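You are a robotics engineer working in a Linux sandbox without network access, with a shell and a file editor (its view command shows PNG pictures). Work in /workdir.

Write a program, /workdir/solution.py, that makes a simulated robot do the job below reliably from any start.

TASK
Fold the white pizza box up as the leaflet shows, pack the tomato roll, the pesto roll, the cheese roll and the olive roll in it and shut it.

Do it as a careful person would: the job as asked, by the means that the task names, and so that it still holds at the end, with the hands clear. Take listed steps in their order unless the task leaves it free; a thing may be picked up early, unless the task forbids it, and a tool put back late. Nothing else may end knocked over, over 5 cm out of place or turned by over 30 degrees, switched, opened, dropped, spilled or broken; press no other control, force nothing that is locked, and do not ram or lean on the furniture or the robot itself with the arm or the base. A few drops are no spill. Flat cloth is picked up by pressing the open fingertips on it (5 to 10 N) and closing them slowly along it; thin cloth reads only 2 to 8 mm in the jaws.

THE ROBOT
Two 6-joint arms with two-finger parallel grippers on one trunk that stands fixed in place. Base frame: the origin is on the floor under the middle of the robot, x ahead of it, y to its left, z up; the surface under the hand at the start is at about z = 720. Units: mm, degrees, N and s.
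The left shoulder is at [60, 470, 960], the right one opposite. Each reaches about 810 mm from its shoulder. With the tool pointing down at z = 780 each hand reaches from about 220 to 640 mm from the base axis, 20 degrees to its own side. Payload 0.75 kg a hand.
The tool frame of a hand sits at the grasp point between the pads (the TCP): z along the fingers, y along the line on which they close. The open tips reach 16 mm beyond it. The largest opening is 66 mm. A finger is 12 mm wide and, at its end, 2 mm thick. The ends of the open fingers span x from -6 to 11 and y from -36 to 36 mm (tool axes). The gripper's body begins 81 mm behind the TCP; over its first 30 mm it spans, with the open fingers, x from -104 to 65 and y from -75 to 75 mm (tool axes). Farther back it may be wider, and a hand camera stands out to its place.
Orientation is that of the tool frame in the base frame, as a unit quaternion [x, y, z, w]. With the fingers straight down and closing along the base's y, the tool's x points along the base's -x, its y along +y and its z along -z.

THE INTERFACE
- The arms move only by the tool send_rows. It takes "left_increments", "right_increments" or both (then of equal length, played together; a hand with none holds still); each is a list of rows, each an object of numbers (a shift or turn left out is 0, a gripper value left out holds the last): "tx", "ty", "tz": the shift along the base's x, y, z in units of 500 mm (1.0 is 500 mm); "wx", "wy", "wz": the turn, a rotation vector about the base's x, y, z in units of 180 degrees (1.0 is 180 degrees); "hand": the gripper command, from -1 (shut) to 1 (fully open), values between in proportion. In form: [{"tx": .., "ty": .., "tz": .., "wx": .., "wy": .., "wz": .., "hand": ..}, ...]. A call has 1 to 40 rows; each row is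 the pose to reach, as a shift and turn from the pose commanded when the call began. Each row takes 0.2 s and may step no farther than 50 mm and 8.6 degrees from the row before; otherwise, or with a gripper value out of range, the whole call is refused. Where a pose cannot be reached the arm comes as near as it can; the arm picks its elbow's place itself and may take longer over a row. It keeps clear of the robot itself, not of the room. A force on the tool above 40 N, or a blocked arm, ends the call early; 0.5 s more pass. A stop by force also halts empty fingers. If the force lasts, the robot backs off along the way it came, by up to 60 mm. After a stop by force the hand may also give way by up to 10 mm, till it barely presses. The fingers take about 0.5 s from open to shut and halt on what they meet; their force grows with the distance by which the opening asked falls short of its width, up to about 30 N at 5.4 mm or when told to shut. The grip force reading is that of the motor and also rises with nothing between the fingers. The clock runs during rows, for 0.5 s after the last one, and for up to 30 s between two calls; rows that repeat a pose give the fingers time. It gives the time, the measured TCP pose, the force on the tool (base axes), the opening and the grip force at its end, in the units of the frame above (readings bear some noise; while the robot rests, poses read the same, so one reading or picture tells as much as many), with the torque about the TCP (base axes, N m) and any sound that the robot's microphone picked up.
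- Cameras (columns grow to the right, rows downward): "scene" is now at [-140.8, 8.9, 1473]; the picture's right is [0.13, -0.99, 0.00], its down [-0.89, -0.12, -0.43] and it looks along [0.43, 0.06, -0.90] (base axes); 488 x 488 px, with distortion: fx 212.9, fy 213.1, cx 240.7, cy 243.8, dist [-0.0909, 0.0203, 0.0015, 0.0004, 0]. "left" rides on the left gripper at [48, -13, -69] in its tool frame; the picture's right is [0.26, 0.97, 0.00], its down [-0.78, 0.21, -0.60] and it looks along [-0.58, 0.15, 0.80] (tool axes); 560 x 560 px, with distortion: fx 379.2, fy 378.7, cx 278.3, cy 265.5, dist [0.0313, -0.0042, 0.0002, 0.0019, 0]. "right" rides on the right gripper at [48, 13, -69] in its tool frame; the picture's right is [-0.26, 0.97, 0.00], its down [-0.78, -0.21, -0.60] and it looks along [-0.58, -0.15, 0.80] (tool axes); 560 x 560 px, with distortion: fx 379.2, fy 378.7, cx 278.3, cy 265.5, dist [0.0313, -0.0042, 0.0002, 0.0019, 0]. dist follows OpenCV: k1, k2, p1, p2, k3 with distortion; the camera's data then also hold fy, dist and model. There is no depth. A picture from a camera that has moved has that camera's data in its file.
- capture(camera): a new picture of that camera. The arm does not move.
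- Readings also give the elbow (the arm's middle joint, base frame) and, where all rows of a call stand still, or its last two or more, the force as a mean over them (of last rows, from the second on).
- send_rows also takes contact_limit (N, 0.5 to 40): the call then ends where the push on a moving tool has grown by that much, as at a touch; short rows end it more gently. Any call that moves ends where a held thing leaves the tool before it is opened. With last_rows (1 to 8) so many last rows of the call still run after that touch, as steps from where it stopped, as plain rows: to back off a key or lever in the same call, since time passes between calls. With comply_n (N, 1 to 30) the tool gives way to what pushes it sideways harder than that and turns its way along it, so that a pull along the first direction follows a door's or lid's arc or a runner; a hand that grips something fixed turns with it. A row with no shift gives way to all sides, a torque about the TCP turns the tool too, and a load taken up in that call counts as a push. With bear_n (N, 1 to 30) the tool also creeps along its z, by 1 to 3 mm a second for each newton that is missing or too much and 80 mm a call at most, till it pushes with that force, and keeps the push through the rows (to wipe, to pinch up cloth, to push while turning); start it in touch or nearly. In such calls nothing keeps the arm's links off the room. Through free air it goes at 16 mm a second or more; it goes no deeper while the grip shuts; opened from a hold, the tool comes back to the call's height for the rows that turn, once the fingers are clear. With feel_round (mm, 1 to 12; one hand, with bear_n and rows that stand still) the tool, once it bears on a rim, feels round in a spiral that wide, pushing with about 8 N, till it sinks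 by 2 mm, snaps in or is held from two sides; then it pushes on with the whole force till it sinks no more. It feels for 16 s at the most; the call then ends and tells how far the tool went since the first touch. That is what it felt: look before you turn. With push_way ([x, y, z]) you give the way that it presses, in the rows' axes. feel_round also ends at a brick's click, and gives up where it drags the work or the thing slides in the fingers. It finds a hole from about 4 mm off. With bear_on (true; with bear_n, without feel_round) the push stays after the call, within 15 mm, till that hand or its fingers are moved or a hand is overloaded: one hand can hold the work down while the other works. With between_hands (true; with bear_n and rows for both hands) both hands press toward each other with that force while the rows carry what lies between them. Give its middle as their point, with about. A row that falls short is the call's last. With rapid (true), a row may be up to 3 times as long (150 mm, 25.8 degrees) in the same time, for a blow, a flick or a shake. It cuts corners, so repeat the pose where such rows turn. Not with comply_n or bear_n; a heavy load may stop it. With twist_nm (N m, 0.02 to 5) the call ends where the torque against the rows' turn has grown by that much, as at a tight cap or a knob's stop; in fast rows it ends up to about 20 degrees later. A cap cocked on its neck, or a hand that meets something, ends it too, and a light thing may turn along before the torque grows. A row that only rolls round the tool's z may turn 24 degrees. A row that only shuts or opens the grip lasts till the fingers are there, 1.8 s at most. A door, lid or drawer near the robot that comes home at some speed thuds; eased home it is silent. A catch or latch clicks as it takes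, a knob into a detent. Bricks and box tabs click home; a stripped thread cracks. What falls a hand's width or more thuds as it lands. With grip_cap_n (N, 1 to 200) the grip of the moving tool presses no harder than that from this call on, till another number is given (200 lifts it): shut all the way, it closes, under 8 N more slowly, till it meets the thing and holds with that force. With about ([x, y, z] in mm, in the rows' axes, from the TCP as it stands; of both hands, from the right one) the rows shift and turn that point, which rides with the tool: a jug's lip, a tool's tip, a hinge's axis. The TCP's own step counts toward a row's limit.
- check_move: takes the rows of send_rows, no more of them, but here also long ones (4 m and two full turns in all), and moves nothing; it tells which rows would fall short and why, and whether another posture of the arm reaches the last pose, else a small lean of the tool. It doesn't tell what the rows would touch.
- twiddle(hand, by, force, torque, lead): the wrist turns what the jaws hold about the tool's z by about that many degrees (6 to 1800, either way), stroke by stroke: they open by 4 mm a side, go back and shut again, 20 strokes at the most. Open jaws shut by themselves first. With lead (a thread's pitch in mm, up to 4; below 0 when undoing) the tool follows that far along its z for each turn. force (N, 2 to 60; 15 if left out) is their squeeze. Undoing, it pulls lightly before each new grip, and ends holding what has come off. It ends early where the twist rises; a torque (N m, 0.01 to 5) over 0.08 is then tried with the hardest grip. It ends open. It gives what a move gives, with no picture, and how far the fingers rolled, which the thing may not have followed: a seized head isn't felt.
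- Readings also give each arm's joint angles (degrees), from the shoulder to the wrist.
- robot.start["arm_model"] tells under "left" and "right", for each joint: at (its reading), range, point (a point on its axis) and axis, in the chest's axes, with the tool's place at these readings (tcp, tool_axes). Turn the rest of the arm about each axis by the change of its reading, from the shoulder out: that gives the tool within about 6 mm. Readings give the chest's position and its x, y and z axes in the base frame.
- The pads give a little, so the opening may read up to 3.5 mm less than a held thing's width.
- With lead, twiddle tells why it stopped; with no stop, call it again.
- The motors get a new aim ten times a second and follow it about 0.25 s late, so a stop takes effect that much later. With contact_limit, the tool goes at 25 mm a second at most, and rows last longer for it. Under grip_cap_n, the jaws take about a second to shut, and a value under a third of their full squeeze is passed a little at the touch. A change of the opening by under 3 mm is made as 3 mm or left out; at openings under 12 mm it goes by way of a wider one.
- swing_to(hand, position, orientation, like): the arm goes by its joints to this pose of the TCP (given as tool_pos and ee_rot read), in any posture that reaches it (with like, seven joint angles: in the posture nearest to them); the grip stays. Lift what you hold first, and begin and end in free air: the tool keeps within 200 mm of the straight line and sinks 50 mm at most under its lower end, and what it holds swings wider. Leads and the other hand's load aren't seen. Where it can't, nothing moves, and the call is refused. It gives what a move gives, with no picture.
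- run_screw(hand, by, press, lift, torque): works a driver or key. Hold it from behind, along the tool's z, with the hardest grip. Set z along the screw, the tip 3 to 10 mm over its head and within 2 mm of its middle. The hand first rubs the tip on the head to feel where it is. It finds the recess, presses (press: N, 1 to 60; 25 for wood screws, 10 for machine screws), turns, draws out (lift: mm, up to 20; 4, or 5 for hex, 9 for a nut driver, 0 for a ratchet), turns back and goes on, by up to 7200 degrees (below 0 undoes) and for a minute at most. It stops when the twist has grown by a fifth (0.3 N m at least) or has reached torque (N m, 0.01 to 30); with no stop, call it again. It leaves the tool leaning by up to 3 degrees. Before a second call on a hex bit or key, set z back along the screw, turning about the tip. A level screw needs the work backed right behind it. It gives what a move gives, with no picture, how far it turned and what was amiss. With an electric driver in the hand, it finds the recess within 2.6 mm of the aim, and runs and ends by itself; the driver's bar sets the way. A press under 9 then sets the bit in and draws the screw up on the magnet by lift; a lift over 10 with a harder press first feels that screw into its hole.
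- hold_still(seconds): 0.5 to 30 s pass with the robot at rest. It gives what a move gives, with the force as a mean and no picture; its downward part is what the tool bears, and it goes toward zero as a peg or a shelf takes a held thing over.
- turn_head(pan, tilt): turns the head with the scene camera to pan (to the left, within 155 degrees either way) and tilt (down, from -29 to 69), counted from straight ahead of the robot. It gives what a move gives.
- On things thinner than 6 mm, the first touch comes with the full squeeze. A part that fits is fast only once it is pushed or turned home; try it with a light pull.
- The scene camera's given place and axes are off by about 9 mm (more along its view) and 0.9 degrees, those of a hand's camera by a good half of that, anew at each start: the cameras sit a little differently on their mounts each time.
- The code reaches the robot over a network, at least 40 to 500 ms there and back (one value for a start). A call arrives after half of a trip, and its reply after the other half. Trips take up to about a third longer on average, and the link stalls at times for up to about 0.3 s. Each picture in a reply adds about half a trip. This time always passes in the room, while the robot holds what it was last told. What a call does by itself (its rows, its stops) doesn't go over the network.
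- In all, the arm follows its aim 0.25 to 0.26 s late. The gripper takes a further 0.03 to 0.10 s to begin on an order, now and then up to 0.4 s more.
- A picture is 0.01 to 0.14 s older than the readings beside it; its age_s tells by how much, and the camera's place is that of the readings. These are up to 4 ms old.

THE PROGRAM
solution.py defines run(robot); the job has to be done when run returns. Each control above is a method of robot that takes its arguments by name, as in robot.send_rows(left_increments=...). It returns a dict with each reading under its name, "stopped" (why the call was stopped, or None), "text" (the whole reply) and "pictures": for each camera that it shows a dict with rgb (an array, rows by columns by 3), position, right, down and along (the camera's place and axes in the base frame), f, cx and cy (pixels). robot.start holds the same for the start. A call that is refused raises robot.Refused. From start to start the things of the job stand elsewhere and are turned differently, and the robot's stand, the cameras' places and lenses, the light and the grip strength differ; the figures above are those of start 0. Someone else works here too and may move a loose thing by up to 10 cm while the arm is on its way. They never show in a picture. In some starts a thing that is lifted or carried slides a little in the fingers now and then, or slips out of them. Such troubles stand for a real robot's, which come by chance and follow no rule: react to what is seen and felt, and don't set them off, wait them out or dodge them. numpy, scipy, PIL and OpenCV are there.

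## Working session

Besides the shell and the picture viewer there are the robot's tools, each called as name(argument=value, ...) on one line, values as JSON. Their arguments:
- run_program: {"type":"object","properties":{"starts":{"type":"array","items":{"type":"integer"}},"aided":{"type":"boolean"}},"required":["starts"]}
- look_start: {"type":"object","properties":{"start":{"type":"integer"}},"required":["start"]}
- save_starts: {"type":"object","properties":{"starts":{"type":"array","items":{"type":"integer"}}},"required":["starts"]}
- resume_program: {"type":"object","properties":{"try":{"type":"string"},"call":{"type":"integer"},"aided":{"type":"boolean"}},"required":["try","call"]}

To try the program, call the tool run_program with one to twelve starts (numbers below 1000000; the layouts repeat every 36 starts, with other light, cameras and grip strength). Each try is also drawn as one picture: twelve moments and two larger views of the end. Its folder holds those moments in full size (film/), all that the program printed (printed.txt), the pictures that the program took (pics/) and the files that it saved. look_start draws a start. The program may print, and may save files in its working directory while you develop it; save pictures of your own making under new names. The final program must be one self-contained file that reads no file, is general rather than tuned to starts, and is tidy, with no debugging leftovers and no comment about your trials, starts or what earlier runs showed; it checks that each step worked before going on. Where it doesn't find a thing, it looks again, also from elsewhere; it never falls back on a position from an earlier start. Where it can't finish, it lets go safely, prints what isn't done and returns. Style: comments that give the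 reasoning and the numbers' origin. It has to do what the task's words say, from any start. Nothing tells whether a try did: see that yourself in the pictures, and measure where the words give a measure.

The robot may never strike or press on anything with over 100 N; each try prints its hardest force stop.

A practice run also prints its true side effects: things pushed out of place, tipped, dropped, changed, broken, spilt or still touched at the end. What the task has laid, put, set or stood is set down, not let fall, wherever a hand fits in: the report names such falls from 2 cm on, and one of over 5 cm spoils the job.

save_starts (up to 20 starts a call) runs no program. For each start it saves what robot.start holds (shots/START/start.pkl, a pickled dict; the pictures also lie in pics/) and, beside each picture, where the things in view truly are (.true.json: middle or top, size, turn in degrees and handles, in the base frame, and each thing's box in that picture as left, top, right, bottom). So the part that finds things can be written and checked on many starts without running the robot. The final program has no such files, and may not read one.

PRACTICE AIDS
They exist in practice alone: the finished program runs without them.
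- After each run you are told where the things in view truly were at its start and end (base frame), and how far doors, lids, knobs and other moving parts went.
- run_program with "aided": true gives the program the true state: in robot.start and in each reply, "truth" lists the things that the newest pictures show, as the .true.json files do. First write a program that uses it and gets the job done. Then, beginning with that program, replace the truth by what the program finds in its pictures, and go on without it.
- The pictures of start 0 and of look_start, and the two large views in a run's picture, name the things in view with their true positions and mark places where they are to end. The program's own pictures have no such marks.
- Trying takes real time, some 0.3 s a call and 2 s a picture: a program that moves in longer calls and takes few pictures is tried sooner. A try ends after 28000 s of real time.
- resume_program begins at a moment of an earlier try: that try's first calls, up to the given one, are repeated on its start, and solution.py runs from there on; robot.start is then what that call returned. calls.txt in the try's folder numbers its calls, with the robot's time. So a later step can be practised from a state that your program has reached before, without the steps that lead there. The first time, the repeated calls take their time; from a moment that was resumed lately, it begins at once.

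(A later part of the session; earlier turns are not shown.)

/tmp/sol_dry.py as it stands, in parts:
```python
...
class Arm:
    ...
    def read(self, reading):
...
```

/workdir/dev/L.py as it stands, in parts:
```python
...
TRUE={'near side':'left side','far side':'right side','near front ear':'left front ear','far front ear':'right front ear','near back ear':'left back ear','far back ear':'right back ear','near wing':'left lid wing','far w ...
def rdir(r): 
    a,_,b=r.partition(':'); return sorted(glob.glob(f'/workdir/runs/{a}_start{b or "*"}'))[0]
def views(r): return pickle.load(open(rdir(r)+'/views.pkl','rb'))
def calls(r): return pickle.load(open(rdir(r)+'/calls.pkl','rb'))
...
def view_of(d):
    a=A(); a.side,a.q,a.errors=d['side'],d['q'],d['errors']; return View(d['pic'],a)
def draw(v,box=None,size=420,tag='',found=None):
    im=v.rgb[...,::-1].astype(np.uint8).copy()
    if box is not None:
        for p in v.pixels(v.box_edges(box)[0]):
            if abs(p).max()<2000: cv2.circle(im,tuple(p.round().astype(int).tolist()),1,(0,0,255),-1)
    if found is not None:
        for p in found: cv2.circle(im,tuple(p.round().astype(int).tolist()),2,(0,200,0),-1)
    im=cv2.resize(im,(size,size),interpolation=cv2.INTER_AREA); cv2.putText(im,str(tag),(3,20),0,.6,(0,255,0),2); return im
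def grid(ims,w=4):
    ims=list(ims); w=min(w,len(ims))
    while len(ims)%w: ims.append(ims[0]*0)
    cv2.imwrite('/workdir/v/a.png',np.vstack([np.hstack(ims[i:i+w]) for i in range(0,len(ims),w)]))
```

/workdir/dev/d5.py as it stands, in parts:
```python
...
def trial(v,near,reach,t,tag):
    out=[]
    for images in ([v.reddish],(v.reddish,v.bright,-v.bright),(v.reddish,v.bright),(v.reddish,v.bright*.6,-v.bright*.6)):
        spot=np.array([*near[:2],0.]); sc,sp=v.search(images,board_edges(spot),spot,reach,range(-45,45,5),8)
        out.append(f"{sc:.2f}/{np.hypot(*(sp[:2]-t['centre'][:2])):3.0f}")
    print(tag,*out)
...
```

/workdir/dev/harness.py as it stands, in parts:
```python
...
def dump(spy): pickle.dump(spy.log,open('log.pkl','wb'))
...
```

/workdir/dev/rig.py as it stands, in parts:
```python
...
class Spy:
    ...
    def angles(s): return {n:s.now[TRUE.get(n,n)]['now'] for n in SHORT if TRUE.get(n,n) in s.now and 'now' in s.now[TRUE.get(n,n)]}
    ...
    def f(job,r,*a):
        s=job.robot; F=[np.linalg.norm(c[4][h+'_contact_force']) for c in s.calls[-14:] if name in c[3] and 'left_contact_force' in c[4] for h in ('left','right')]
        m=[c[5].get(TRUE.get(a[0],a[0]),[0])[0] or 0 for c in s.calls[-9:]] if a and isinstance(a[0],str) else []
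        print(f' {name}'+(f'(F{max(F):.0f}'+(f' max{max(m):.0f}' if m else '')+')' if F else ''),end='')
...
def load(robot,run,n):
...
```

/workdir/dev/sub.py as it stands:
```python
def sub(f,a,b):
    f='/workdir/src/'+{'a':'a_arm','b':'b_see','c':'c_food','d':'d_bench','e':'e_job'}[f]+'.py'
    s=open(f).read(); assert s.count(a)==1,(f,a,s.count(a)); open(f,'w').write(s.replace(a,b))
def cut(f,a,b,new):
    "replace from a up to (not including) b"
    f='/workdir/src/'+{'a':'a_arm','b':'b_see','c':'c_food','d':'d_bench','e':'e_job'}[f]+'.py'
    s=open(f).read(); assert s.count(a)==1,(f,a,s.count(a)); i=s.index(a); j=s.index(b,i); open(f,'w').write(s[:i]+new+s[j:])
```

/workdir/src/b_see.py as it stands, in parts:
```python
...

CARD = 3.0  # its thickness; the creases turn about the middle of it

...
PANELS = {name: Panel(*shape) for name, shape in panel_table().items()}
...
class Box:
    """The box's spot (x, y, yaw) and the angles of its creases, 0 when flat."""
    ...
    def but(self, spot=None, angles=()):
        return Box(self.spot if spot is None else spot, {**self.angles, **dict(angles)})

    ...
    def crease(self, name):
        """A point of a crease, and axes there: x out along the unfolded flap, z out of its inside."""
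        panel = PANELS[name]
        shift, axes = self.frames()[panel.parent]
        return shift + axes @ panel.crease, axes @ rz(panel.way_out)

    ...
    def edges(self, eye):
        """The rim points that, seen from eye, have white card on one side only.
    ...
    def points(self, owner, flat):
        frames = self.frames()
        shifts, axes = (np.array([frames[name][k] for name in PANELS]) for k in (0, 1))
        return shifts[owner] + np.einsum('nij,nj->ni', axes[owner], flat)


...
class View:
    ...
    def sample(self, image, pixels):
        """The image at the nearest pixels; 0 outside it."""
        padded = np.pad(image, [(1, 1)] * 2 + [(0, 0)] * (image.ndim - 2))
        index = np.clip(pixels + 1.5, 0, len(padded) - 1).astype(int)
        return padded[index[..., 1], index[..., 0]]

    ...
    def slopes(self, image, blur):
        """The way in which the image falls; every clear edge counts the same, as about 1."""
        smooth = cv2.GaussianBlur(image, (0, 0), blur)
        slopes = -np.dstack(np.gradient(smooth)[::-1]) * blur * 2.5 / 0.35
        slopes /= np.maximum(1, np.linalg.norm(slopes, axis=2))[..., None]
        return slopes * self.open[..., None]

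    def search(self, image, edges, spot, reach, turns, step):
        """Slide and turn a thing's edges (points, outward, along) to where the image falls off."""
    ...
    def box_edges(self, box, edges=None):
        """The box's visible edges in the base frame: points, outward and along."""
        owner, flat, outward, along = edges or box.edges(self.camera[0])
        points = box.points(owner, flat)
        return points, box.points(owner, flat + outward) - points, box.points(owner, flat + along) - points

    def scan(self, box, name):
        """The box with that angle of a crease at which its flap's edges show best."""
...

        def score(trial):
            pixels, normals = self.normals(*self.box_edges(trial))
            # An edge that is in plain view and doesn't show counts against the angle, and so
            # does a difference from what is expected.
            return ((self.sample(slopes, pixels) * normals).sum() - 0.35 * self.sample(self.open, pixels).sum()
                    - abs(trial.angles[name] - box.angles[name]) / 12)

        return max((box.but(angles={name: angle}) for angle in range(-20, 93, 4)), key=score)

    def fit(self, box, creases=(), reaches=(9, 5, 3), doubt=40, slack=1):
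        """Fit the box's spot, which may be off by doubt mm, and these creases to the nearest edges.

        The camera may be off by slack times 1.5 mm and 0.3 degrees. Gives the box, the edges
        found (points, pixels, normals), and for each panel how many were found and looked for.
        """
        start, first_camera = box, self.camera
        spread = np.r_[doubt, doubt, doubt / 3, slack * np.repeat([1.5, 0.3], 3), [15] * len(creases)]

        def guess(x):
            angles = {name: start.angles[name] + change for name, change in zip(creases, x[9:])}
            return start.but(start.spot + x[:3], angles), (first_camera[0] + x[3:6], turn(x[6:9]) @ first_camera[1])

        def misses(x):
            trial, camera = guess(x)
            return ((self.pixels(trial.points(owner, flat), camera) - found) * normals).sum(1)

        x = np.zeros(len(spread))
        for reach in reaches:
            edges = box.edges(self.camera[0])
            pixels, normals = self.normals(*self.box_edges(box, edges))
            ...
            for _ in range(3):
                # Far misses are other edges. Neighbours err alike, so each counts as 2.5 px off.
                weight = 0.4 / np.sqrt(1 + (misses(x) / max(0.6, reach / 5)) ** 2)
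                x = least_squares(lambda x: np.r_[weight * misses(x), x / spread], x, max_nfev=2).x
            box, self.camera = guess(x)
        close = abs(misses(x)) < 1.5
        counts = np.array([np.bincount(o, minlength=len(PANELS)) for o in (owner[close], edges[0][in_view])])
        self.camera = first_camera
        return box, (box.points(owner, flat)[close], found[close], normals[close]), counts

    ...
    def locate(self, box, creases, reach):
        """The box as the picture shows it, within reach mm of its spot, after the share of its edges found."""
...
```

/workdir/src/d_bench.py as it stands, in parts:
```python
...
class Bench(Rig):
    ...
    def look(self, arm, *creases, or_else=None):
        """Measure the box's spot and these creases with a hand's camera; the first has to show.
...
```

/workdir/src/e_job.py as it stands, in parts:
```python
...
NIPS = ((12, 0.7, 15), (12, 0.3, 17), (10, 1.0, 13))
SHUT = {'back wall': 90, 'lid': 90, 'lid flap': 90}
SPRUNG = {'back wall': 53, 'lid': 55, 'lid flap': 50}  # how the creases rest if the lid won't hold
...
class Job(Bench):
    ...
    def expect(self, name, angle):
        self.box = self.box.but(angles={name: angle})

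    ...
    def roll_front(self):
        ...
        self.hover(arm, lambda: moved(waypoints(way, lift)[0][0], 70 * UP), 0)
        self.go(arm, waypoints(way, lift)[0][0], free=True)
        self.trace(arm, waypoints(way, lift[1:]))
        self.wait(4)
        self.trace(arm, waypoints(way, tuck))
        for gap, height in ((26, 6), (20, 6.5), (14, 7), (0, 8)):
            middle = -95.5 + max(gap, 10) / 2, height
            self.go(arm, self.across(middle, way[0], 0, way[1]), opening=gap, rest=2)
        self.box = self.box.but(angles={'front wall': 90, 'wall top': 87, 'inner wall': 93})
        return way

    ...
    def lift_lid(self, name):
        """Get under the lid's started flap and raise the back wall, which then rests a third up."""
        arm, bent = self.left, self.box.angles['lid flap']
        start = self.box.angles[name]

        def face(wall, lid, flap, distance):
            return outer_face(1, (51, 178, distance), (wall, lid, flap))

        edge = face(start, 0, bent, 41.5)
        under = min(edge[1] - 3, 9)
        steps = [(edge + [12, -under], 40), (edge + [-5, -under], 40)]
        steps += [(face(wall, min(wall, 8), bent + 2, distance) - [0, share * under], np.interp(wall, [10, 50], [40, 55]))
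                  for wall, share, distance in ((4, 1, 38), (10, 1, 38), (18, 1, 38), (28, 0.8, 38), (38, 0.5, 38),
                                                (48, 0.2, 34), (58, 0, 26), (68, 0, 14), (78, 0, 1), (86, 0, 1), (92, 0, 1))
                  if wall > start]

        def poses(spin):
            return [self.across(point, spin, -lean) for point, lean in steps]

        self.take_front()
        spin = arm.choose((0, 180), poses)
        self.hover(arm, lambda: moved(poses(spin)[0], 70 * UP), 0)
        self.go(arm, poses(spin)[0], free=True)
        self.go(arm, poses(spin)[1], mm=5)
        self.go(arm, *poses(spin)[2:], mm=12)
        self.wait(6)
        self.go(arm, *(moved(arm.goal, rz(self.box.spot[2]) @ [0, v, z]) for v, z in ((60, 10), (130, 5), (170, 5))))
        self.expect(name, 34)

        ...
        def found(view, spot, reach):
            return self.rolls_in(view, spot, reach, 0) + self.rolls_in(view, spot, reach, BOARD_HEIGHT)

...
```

View /workdir/v/a.png

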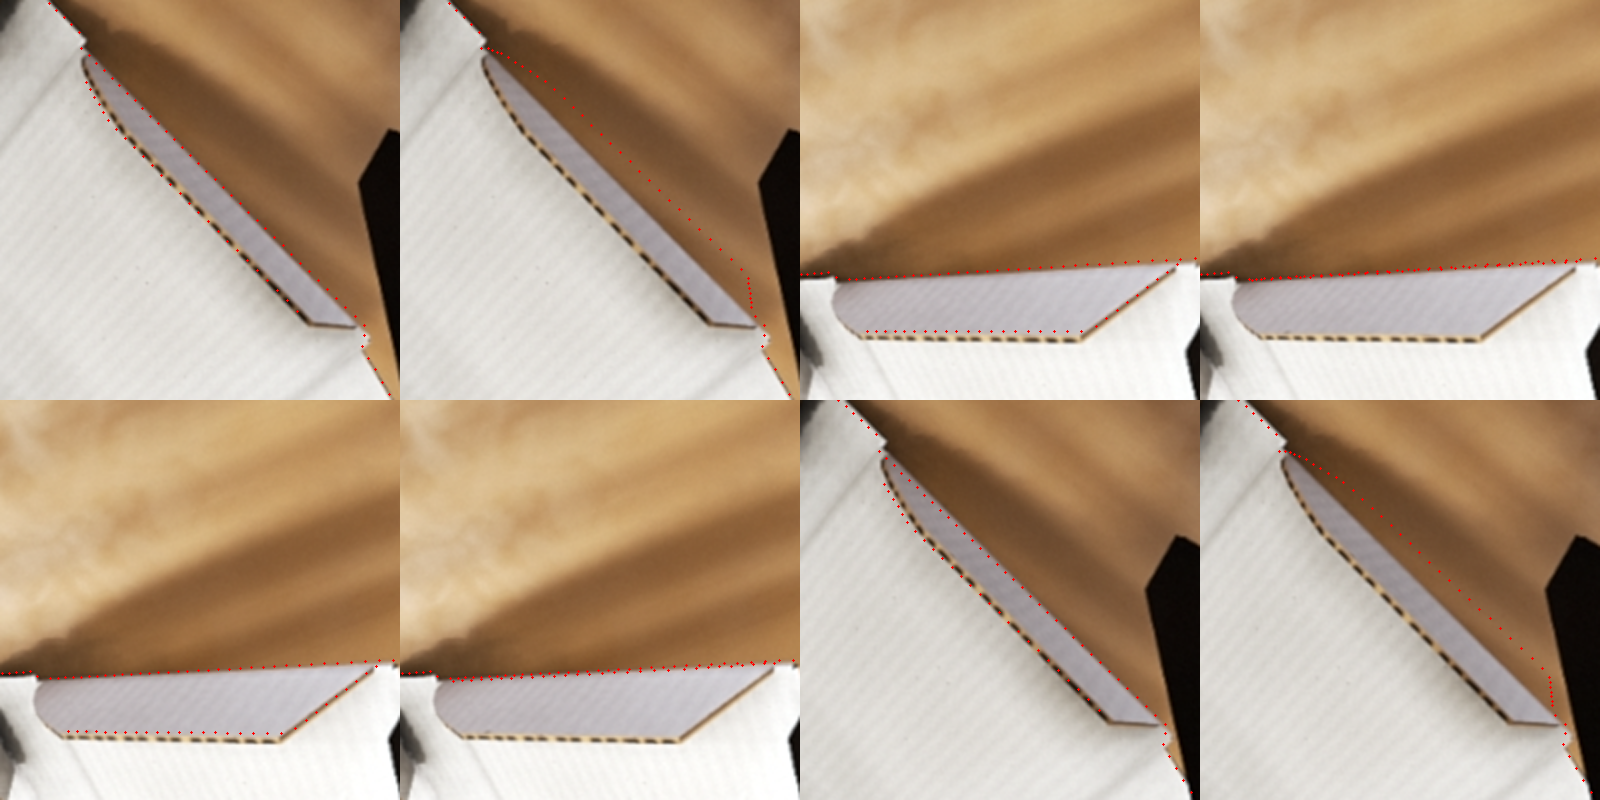

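```bash
cd /workdir && cat > dev/lset.py <<'E'
exec(open('/workdir/dev/L.py').read())
import re
SHORT={n:''.join(w[0] for w in n.split()).upper() for n in PANELS if n!='floor'}; SHORT.update({'far wing':'FWG','near wing':'NWG'})
LONG={v:k for k,v in SHORT.items()}
S=[]
for r in sys.argv[1:]:
    V=views(r); C=calls(r); txt=open(rdir(r)+'/printed.txt').read()
    looks=[(int(m[1]),m[2],[LONG[x] for x in re.findall(r'([A-Z]+)-?\d+/',m[3])]) for m in re.finditer(r'(\d+)look(\w) \[[^\]]*\]([^;]*);',txt)]
    for d in V:
        if d['why'][-1] not in('look','hover'): continue
        nx=[l for l in looks if l[0]>=d['n']]
        cre=nx[0][2] if nx and d['why'][-1]=='look' else []
        ang={}
        for n in SHORT:
            c=[(abs(k[0]-d['n'])+.5*(k[0]<d['n']),k[5][TRUE.get(n,n)][0]) for k in C if abs(k[0]-d['n'])<=3 and TRUE.get(n,n) in k[5] and k[5][TRUE.get(n,n)][0] is not None]
            if c: ang[n]=min(c)[1]
        b=d['truth'].get('')
        if b: S.append(dict(d,run=r,creases=cre,tang=ang,tspot=np.array([*b['centre'][:2],b['yaw']]),kind=d['why'][-1],final=bool(nx) and nx[0][0]==d['n']))
print(len(S)); pickle.dump(S,open('/tmp/lset.pkl','wb'))
E
python3 dev/lset.py 083:40 083:111 077:127 078:127 080:127
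cat > dev/leval.py <<'E'
exec(open('/workdir/dev/L.py').read())
if len(sys.argv)>1: exec(open(sys.argv[1]).read())
from multiprocessing import Pool
cv2.setNumThreads(1)
SHORT={n:''.join(w[0] for w in n.split()).upper() for n in PANELS if n!='floor'}; SHORT.update({'far wing':'FWG','near wing':'NWG'})
S=pickle.load(open('/tmp/lset.pkl','rb'))
def one(d):
    v=view_of(d); ang=dict(d['angles'])
    for n,a in d['tang'].items():   # undo earlier mis-measurements
        if n not in d['creases'][:1] and abs(ang[n]-a)>12 and 'wing' in n: ang[n]=a
    box=Box(d['spot'],ang)
    if d['kind']=='hover':
        b,_,(f,s)=v.fit(box,(),(14,7,4),4); sh=f.sum()/max(1,s.sum()); ok=f.sum()>max(15,.4*s.sum()) ; 
        return ok,sh,b.spot-d['tspot'],{},s.sum()
    for reach in (20,130):
        sh,b=v.locate(box,tuple(d['creases']),reach)
        if sh>.6: break
    return sh>.6,sh,b.spot-d['tspot'],{n:(round(b.angles[n]),d['tang'].get(n)) for n in d['creases']},0
with Pool(2) as p: R=p.map(one,S)
for run in dict.fromkeys(d['run'] for d in S):
  for side in ('left','right'):
    for kind in ('look','hover'):
        I=[i for i,d in enumerate(S) if d['run']==run and d['side']==side and d['kind']==kind]
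        if not I: continue
        E=np.array([R[i][2] for i in I if R[i][0]]).reshape(-1,3); m=np.median(E,0) if len(E) else 0
        print(run,side,kind,len(I),'rejected',[(S[i]['n'],round(float(R[i][1]),2)) for i in I if not R[i][0] and (kind=='look' or R[i][4]>20)],'med',m,'rms',np.sqrt(((E-m)**2).mean(0)) if len(E) else '')
        o=[f"{S[i]['n']}:{(R[i][2]-m).round().astype(int)}" for i in I if R[i][0] and np.hypot(*(R[i][2]-m)[:2])>6]
        o+=[f"{S[i]['n']}:{SHORT[n]}{a}/{t:.0f}" for i in I if R[i][0] for n,(a,t) in R[i][3].items() if t is not None and abs(a-t)>5]
        if o: print('    ',*o)
E
time python3 dev/leval.py 2>&1 | grep -v Warn
```

```text
340
083:40 left look 56 rejected [(325, 0.59), (432, 0.49), (434, 0.54), (443, 0.13), (445, 0.56), (449, 0.45), (451, 0.0), (453, 0.0), (496, 0.46), (518, 0.48), (540, 0.45)] med [1.  4.8 0.2] rms [5.  1.3 0.5]
     407:[10  0  1] 417:[8 0 1] 420:[ 9 -1  1] 447:[10  0  1] 471:[9 3 1] 486:[9 2 0] 502:[10  2  1] 508:[10  3  0] 524:[10  2  0] 530:[10  2  0] 545:[10  0  1] 117:FFE-6/-20 460:NWG-5/0 482:NWG64/86 498:NWG57/87 504:NWG63/87 520:NWG56/88 526:NWG63/88 547:LF-12/-5
083:40 left hover 30 rejected [(215, 0.33), (247, 0.28), (441, 0.29), (469, 0.37), (484, 0.26), (506, 0.04), (528, 0.06)] med [2.5 5.1 0.1] rms [2.7 1.4 0.6]
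     422:[7 1 1]
083:40 right look 4 rejected [(205, 0.06)] med [5.2 1.  0.9] rms [3.9 0.4 0.4]
     208:[-7 -1 -1]
083:40 right hover 8 rejected [(203, 0.31), (462, 0.32)] med [-0.4  1.1 -0.2] rms [1.7 2.2 0.6]
083:111 left look 48 rejected [(406, 0.44), (473, 0.48), (475, 0.0), (491, 0.52), (493, 0.6), (495, 0.5), (502, 0.55), (641, 0.47), (682, 0.0)] med [-10.3  -4.7  -0.3] rms [2.4 1.1 0.6]
     460:[6 1 1] 513:LF-13/-2 524:LF62/76 526:LF62/76
083:111 left hover 30 rejected [] med [-9.  -4.9 -0.4] rms [1.8 1.4 0.5]
     463:[6 4 1]
083:111 right look 14 rejected [(543, 0.31), (545, 0.55), (547, 0.57), (568, 0.42), (586, 0.45), (604, 0.39), (622, 0.41), (624, 0.51), (626, 0.58)] med [0.2 1.7 1. ] rms [0.3 0.3 0.1]
083:111 right hover 10 rejected [] med [-8.1 -1.2  0.2] rms [2.2 3.2 0.4]
     195:[ 0 -6 -1]
077:127 left look 40 rejected [(118, 0.0), (351, 0.4), (353, 0.49), (367, 0.38), (369, 0.29), (371, 0.42), (439, 0.39), (452, 0.5), (454, 0.36), (456, 0.39), (464, 0.58), (466, 0.43)] med [-3.8  3.   0.6] rms [0.9 0.5 0.3]
077:127 left hover 22 rejected [(123, 0.0), (137, 0.0), (215, 0.0), (277, 0.0), (307, 0.0), (437, 0.21)] med [-3.7  3.1  0.4] rms [0.9 0.8 0.4]
077:127 right look 15 rejected [(322, 0.25), (325, 0.34), (327, 0.27), (332, 0.27), (334, 0.4), (380, 0.28), (383, 0.51), (417, 0.07), (419, 0.06), (426, 0.06), (428, 0.14)] med [-3.6  1.1  0.9] rms [0.5 0.2 0.3]
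077:127 right hover 4 rejected [(320, 0.07), (378, 0.16), (415, 0.37)] med [-3.3 -0.2  0.7] rms [0. 0. 0.]
078:127 left look 19 rejected [(626, 0.0)] med [-3.2  3.5  0.3] rms [1.6 0.9 0.3]
078:127 left hover 13 rejected [] med [-3.   4.1  0.3] rms [1.1 1.  0.2]
078:127 right look 10 rejected [] med [-3.5  4.4  0.4] rms [0.4 0.3 0.4]
078:127 right hover 4 rejected [] med [-4.6  2.3  0.6] rms [0.8 0.9 0.2]
080:127 left look 7 rejected [(773, 0.16), (775, 0.19), (777, 0.42), (782, 0.35), (784, 0.1), (786, 0.16)] med [-3.5  5.9  0.3] rms [0. 0. 0.]
080:127 right look 5 rejected [] med [-2.7  4.4  0.4] rms [0.1 0.  0. ]
080:127 right hover 1 rejected [] med [-5.   5.9  0.2] rms [0. 0. 0.]
real	0m57.648s
user	1m42.078s
sys	0m2.762s
```

```bash
cd /workdir && cat > dev/lshow.py <<'E'
exec(open('/workdir/dev/L.py').read())
S=pickle.load(open('/tmp/lset.pkl','rb')); ims=[]
for a in sys.argv[1:]:
    r,ns=a.split('=')
    for n in map(int,ns.split(',')):
        d=[d for d in S if d['run']==r and d['n']==n][0]; v=view_of(d); box=Box(d['spot'],d['angles'])
        if d['kind']=='look': box=v.locate(box,tuple(d['creases']),20)[1]
        b,(p,px,nn),c=v.fit(box,tuple(d['creases'])) if d['kind']=='look' else v.fit(box,(),(14,7,4),4)
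        print(r,n,d['kind'],d['creases'],b.spot-d['tspot'],c.sum(1),{k:(round(b.angles[k]),round(t)) for k,t in d['tang'].items() if abs(b.angles[k]-t)>3})
        ims.append(draw(v,b,480,f'{r} {n}',px))
grid(ims)
E
python3 dev/lshow.py 083:40=432,443,449,451,496,506 083:111=543,568,622,473,475,641
```

```text
083:40 432 look ['far wing'] [1.5 7.2 0. ] [ 98 206] {'wall top': (87, 82), 'inner wall': (93, 98), 'lid flap': (16, 1), 'far wing': (90, 87), 'near side': (83, 89)}
083:40 443 look [] [9.5 4.9 1.1] [ 52 111] {'wall top': (87, 82), 'inner wall': (93, 98), 'lid flap': (16, 1), 'near side': (83, 89)}
083:40 449 look ['near wing'] [-0.6  9.8  0.2] [ 98 185] {'wall top': (87, 82), 'inner wall': (93, 98), 'lid flap': (16, 1), 'near side': (83, 89), 'near wing': (-6, 0)}
083:40 451 look ['near wing'] [0.9 6.  0.2] [137 286] {'wall top': (87, 82), 'inner wall': (93, 98), 'lid flap': (16, 1), 'near side': (83, 89), 'near wing': (-7, 0)}
083:40 496 look ['near wing'] [5.5 4.6 1. ] [106 224] {'wall top': (87, 81), 'inner wall': (93, 100), 'back wall': (33, 36), 'lid flap': (16, -5), 'near side': (83, 89)}
083:40 506 hover [] [ 6.4  6.6 -0.5] [ 8 28] {'wall top': (87, 81), 'inner wall': (93, 100), 'back wall': (33, 36), 'lid flap': (16, -5), 'near side': (83, 89), 'near wing': (63, 87)}
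083:111 543 look [] [0.4 2.3 0.8] [107 239] {'lid': (2, -1), 'near side': (83, 89)}
083:111 568 look [] [0.8 2.6 0.9] [100 212] {'lid': (2, -1), 'near side': (83, 89)}
083:111 622 look [] [1.  2.5 0.9] [107 215] {'lid': (2, -1), 'near side': (83, 89)}
083:111 473 look ['far wing'] [-6.9 -4.8  0.2] [116 251] {'lid': (2, -1), 'lid flap': (16, 2), 'far front ear': (86, 90), 'near side': (83, 89)}
083:111 475 look ['far wing'] [-12.2   3.2  -0.8] [ 78 164] {'lid flap': (16, 2), 'far front ear': (86, 90), 'near side': (83, 89)}
083:111 641 look ['back wall', 'lid', 'lid flap'] [-5.4 -4.6  0.3] [112 231] {'lid': (3, -1), 'far front ear': (86, 90), 'near side': (83, 89)}
```

View /workdir/v/a.png

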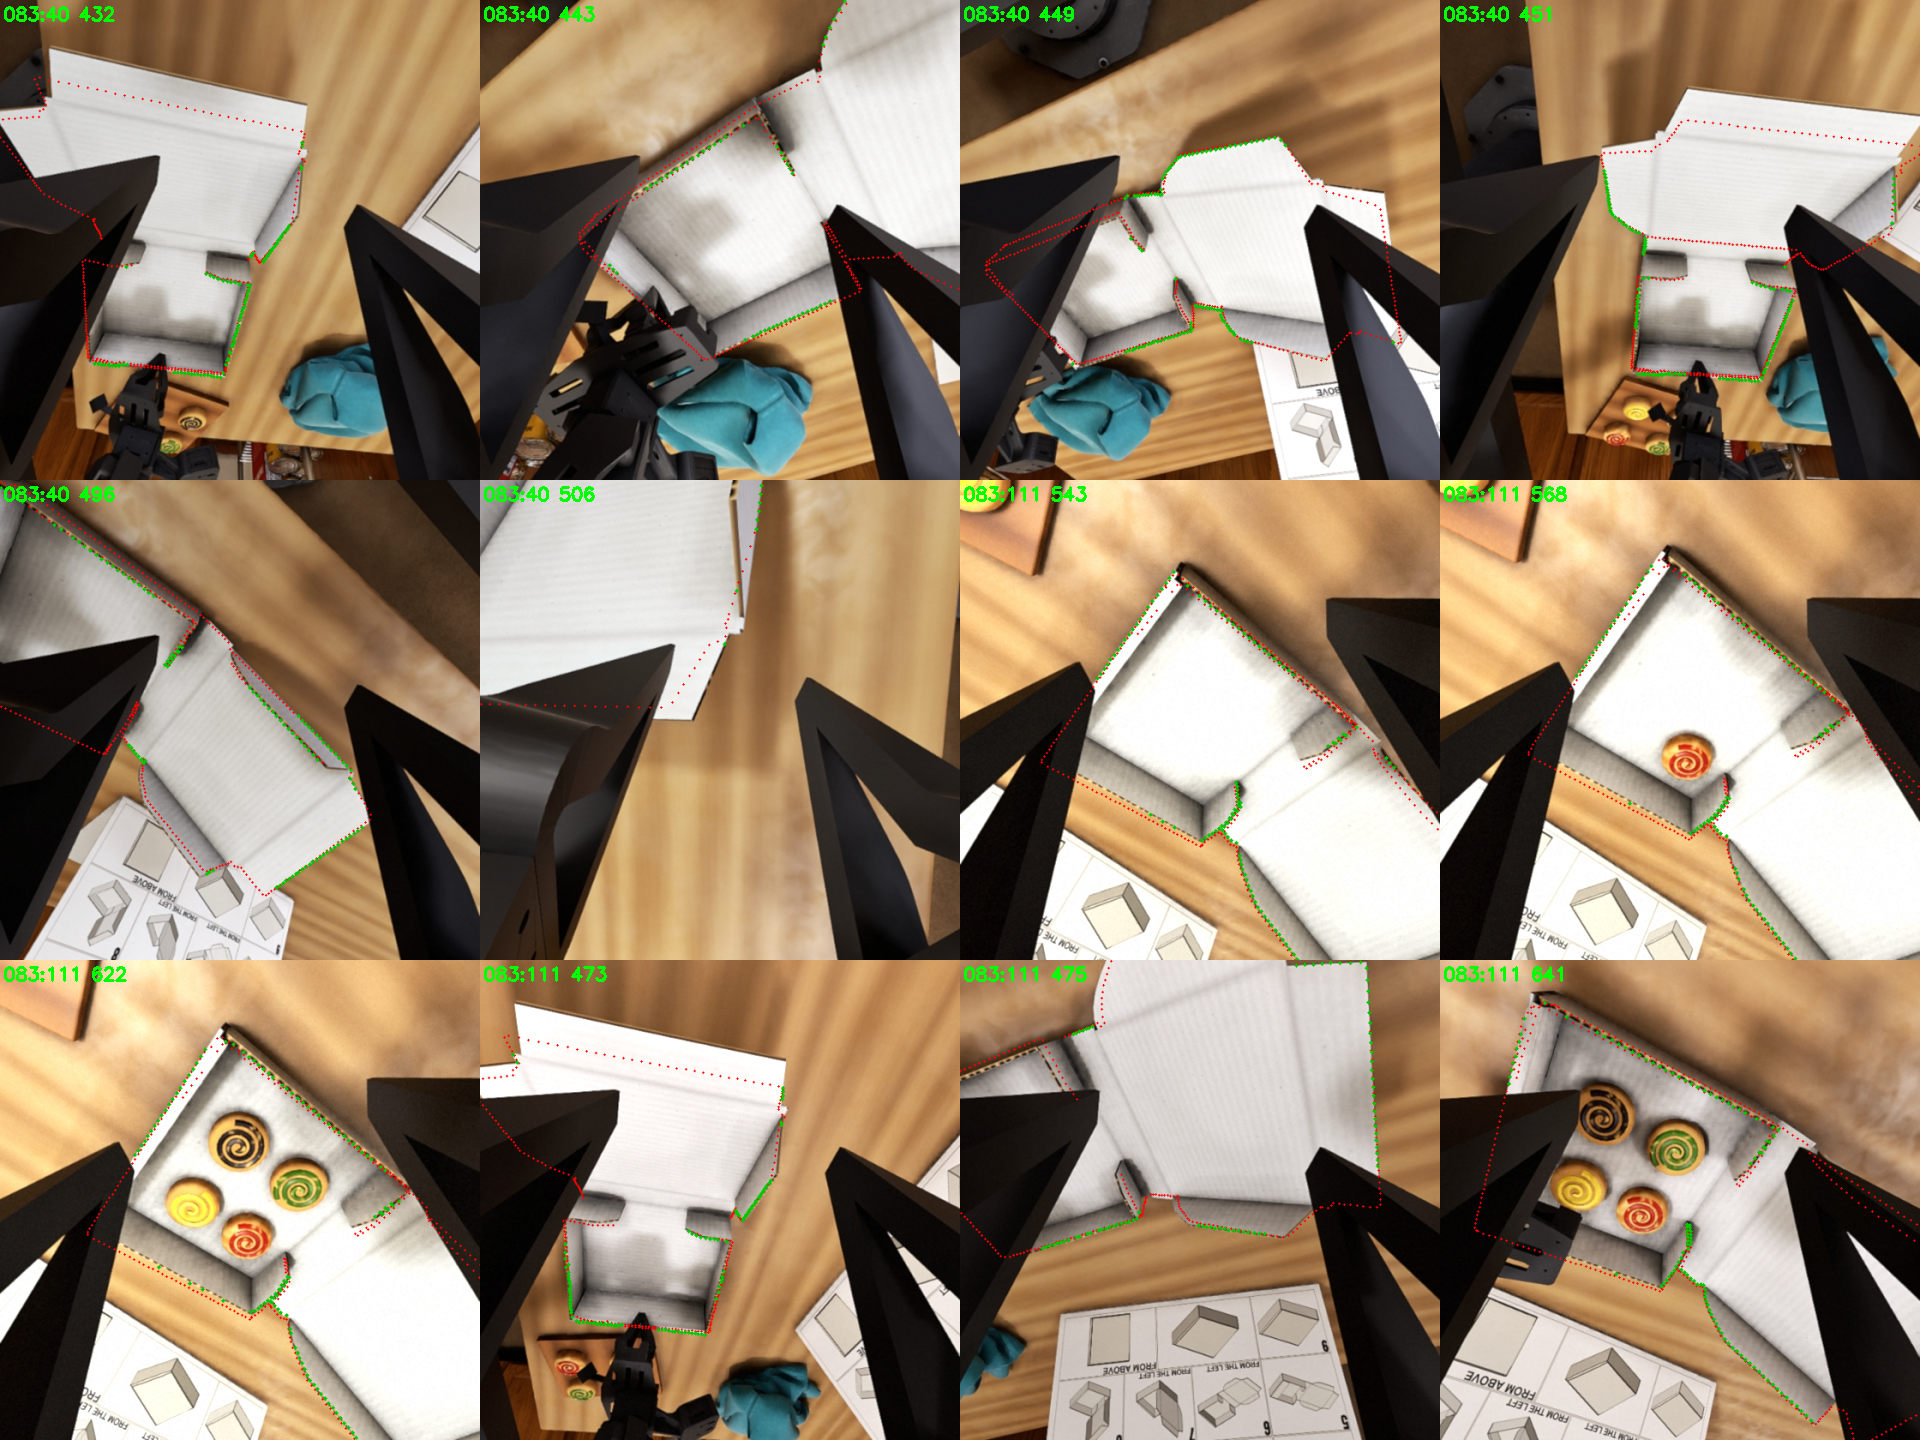

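```bash
cd /workdir && cat > /tmp/e.py <<'E'
exec(open('/workdir/dev/sub.py').read())
cut('b','''        def score(trial):
            pixels, normals = self.normals(*self.box_edges(trial))''','''    def fit(self''','''        def score(trial):
            owner, *_ = edges = trial.edges(self.camera[0])
            pixels, normals = self.normals(*self.box_edges(trial, edges))
            # Rims of two panels that fall on one edge of the picture have to share it.
            twice = ((np.linalg.norm(pixels[:, None] - pixels, axis=2) < 5) & (owner[:, None] != owner)
                     & (normals @ normals.T > 0.9)).any(1)
            # An edge that is in plain view and doesn't show counts against the angle, and so
            # does a difference from what is expected.
            marks = (self.sample(slopes, pixels) * normals).sum(1) - 0.35 * self.sample(self.open, pixels)
            return (marks / (1 + twice)).sum() - abs(trial.angles[name] - box.angles[name]) / 10

        return max((box.but(angles={name: angle}) for angle in range(-21, 97, 3)), key=score)

''')
sub('b','''        start, first_camera = box, self.camera
        spread = np.r_[doubt, doubt, doubt / 3, slack * np.repeat([1.5, 0.3], 3), [15] * len(creases)]
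''','''        start, first_camera = box, self.camera
        # The other folded creases get a little play, lest their errors shift the spot.
        loose = [name for name, angle in box.angles.items() if name not in creases
                 and (angle or box.angles[PANELS[name].parent or name])]
        spread = np.r_[doubt, doubt, doubt / 3, slack * np.repeat([1.5, 0.3], 3),
                       [15] * len(creases), [PLAY] * len(loose)]
''')
sub('b','zip(creases, x[9:])}','zip([*creases, *loose], x[9:])}')
sub('b','''        return box, (box.points(owner, flat)[close], found[close], normals[close]), counts''','''        return (start.but(box.spot, {name: box.angles[name] for name in creases}),
                (box.points(owner, flat)[close], found[close], normals[close]), counts)''')
sub('b','CARD = 3.0 ','PLAY = 2\nCARD = 3.0 ')
sub('e','''angles={'front wall': 90, 'wall top': 87, 'inner wall': 93})''','''angles=LOCKED)''')
sub('e','''SHUT = {''','''LOCKED = {name: 89.5 for name in PANELS if 'side' in name or 'ear' in name.split()} | {
    'front wall': 90, 'wall top': 82, 'inner wall': 98}
SHUT = {''')
sub('e','''        self.expect(name, 34)''','''        self.box = self.box.but(angles={name: 34, 'lid flap': 2})''')
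s=open('/workdir/dev/leval.py').read()
s=s.replace("    box=Box(d['spot'],ang)\n","""    if ang['front wall']>80:
        ang.update({k:v for k,v in LOCKED.items()})
        if ang['back wall']>20 and 10<ang['lid flap']<25: ang['lid flap']=2
    box=Box(d['spot'],ang)
""")
open('/workdir/dev/leval.py','w').write(s)
E
python3 /tmp/e.py; python3 dev/lset.py 083:40 083:111 078:127; time python3 dev/leval.py 2>&1 | grep -v Warn; echo 'PLAY=0.3' > /tmp/p.py;  python3 dev/leval.py /tmp/p.py 2>&1 | grep -v Warn
```

```text
246
083:40 left look 56 rejected [(453, 0.0), (504, 0.45)] med [ 0.7  5.2 -0. ] rms [1.9 1.3 0.3]
     498:NWG57/87 520:NWG56/88 526:NWG68/88 542:NWG56/89
083:40 left hover 30 rejected [(469, 0.31), (506, 0.27), (528, 0.28)] med [2.1 5.  0.2] rms [2.1 1.4 0.4]
083:40 right look 4 rejected [(205, 0.08)] med [-1.3 -0.5  0.2] rms [0.3 0.6 0.1]
083:40 right hover 8 rejected [(203, 0.31), (462, 0.33)] med [-0.3  1.3 -0.2] rms [0.9 2.  0.5]
083:111 left look 48 rejected [(682, 0.0)] med [-10.9  -5.   -0.3] rms [1.6 1.1 0.3]
     181:NFE5/-1 181:NBE8/-1 457:LF3/20 513:LF-10/-2
083:111 left hover 30 rejected [(482, 0.38)] med [-9.2 -4.7 -0.3] rms [1.4 1.2 0.4]
083:111 right look 14 rejected [] med [-6.8  0.1 -0. ] rms [0.5 0.7 0.1]
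083:111 right hover 10 rejected [] med [-8.2 -1.6  0.3] rms [1.5 2.7 0.4]
078:127 left look 19 rejected [] med [-3.2  3.6  0.3] rms [1.2 0.7 0.3]
     610:LF9/17
078:127 left hover 13 rejected [] med [-2.8  4.   0.3] rms [1.1 0.7 0.2]
078:127 right look 10 rejected [] med [-4.7  2.5  0.3] rms [0.4 0.2 0.4]
078:127 right hover 4 rejected [] med [-4.4  1.9  0.6] rms [0.7 1.  0.2]
083:40 left look 56 rejected [(453, 0.0), (504, 0.39)] med [ 0.7  4.9 -0. ] rms [1.9 2.5 0.4]
     432:[-1 11  0] 451:[ 0 10  0] 117:FFE-2/-20 526:NWG68/88 542:NWG57/89 547:LF-11/-5
083:40 left hover 30 rejected [(215, 0.35), (247, 0.27), (441, 0.19), (506, 0.15), (528, 0.29)] med [2.2 5.1 0.1] rms [2.4 1.3 0.6]
083:40 right look 4 rejected [(205, 0.06)] med [-0.8 -0.5  0.3] rms [0.5 0.7 0.1]
083:40 right hover 8 rejected [(203, 0.31), (462, 0.33)] med [-0.6  1.1 -0.2] rms [1.1 2.  0.6]
083:111 left look 48 rejected [(495, 0.55), (682, 0.0)] med [-10.9  -4.8  -0.3] rms [1.6 1.6 0.5]
     473:[0 7 0] 504:[-5  5  0] 181:NFE5/-1 457:LF3/20 513:LF-13/-2
083:111 left hover 30 rejected [(482, 0.4)] med [-9.1 -5.  -0.4] rms [1.6 1.4 0.5]
083:111 right look 14 rejected [] med [-6.2 -0.1  0. ] rms [0.5 0.9 0.1]
083:111 right hover 10 rejected [] med [-8.2 -1.3  0.2] rms [1.2 3.  0.4]
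     195:[ 0 -6 -1]
078:127 left look 19 rejected [] med [-3.2  3.7  0.3] rms [1.6 1.1 0.3]
     610:LF3/17
078:127 left hover 13 rejected [] med [-2.6  4.1  0.3] rms [1.1 0.8 0.2]
078:127 right look 10 rejected [] med [-4.   2.7  0.5] rms [0.4 0.3 0.4]
078:127 right hover 4 rejected [] med [-4.5  1.7  0.6] rms [0.8 0.9 0.2]
real	1m1.324s
user	1m48.012s
sys	0m0.492s
```

```bash
cd /workdir && cat > /tmp/t1.py <<'E'
exec(open('/workdir/dev/L.py').read())
S=pickle.load(open('/tmp/lset.pkl','rb')); ims=[]
for r,n in (('083:40',498),('083:40',526),('083:111',457),('078:127',610)):
    d=[d for d in S if d['run']==r and d['n']==n][0]; v=view_of(d); ang=dict(d['angles'],**LOCKED); name=d['creases'][0]
    if ang['back wall']>20 and 10<ang['lid flap']<25: ang['lid flap']=2
    box=Box(d['spot'],ang)
    spot = v.search(v.white, v.box_edges(box), box.spot, 20, np.linspace(-5,5,11), 4.6)[1]
    box=v.fit(box.but(spot))[0]; print(r,n,name,box.angles[name],d['tang'].get(name),box.spot-d['tspot'])
    sl=v.slopes(v.white,2.5); k=list(PANELS).index(name)
    for a in (range(48,97,3) if 'wing' in name else range(-6,34,3)):
        t=box.but(angles={name:a}); e=t.edges(v.camera[0]); p,nn=v.normals(*v.box_edges(t,e)); s=(v.sample(sl,p)*nn).sum(1); o=v.sample(v.open,p)
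        tw=((np.linalg.norm(p[:, None] - p, axis=2) < 5) & (e[0][:, None] != e[0]) & (nn @ nn.T > 0.9)).any(1)
        print(f'{a}: {((s-.35*o)/(1+tw)).sum():.0f} ({s[e[0]==k].sum():.0f}/{o[e[0]==k].sum()},{tw.sum()})',end=' ')
    print()
    for a in (d['tang'][name],v.scan(box,name).angles[name]):
        im=v.rgb[...,::-1].astype(np.uint8).copy(); t=box.but(angles={name:a}); p=v.pixels(v.box_edges(t)[0]); c=v.pixels(t.crease(name)[0]).astype(int)
        x0,y0=np.clip(c-[150,130],0,300); im=cv2.resize(im[y0:y0+260,x0:x0+260],(520,520),interpolation=cv2.INTER_CUBIC)
        for q in (p-[x0,y0])*2+.5: cv2.circle(im,tuple(q.round().astype(int).tolist()),1,(0,0,255),-1)
        ims.append(im)
grid(ims)
E
python3 /tmp/t1.py
```

```text
083:40 498 near wing 88 87.4 [-3.   7.1 -0.1]
48: 2 (-0/33,6) 51: 3 (0/31,6) 54: 5 (2/29,8) 57: 15 (12/29,13) 60: 28 (28/29,66) 63: 38 (29/29,25) 66: 41 (28/29,12) 69: 25 (12/29,10) 72: 20 (7/29,8) 75: 18 (5/29,8) 78: 17 (4/29,8) 81: 17 (3/29,4) 84: 13 (-1/29,4) 87: 5 (-9/29,4) 90: -5 (-19/29,4) 93: -4 (-18/29,4) 96: 18 (4/29,4) 
083:40 526 near wing 55.75478758599809 87.7 [17.3  7.6  0.9]
48: 4 (12/39,12) 51: 16 (24/37,12) 54: 20 (27/37,12) 57: 17 (25/37,14) 60: 7 (14/35,14) 63: -7 (-2/31,12) 66: -10 (-6/28,12) 69: -21 (-13/28,70) 72: -14 (0/28,70) 75: -13 (21/28,21) 78: -12 (20/27,12) 81: -23 (9/26,12) 84: -26 (6/26,12) 87: -27 (5/26,12) 90: -27 (5/26,12) 93: -27 (5/26,12) 96: -28 (4/26,12) 
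083:111 457 back wall 34 34.4 [-11.7  -4.8  -0.4]
-6: 33 (-0/9,2) -3: 35 (0/9,2) 0: 37 (0/9,2) 3: 36 (0/9,2) 6: 35 (0/9,2) 9: 35 (0/9,2) 12: 37 (1/9,2) 15: 39 (1/9,2) 18: 40 (2/9,2) 21: 45 (4/9,2) 24: 51 (6/9,2) 27: 58 (7/9,2) 30: 66 (7/9,2) 33: 94 (7/9,2) 
078:127 610 back wall 34 35.2 [-2.4  2.6  0.9]
-6: 28 (-1/5,2) -3: 28 (-1/6,2) 0: 28 (-1/6,2) 3: 29 (-1/6,2) 6: 28 (-1/6,2) 9: 29 (-0/6,2) 12: 30 (-0/6,2) 15: 31 (-0/6,2) 18: 28 (0/6,2) 21: 27 (1/6,2) 24: 24 (2/6,2) 27: 32 (4/6,2) 30: 44 (5/6,2) 33: 60 (5/6,2) 
```

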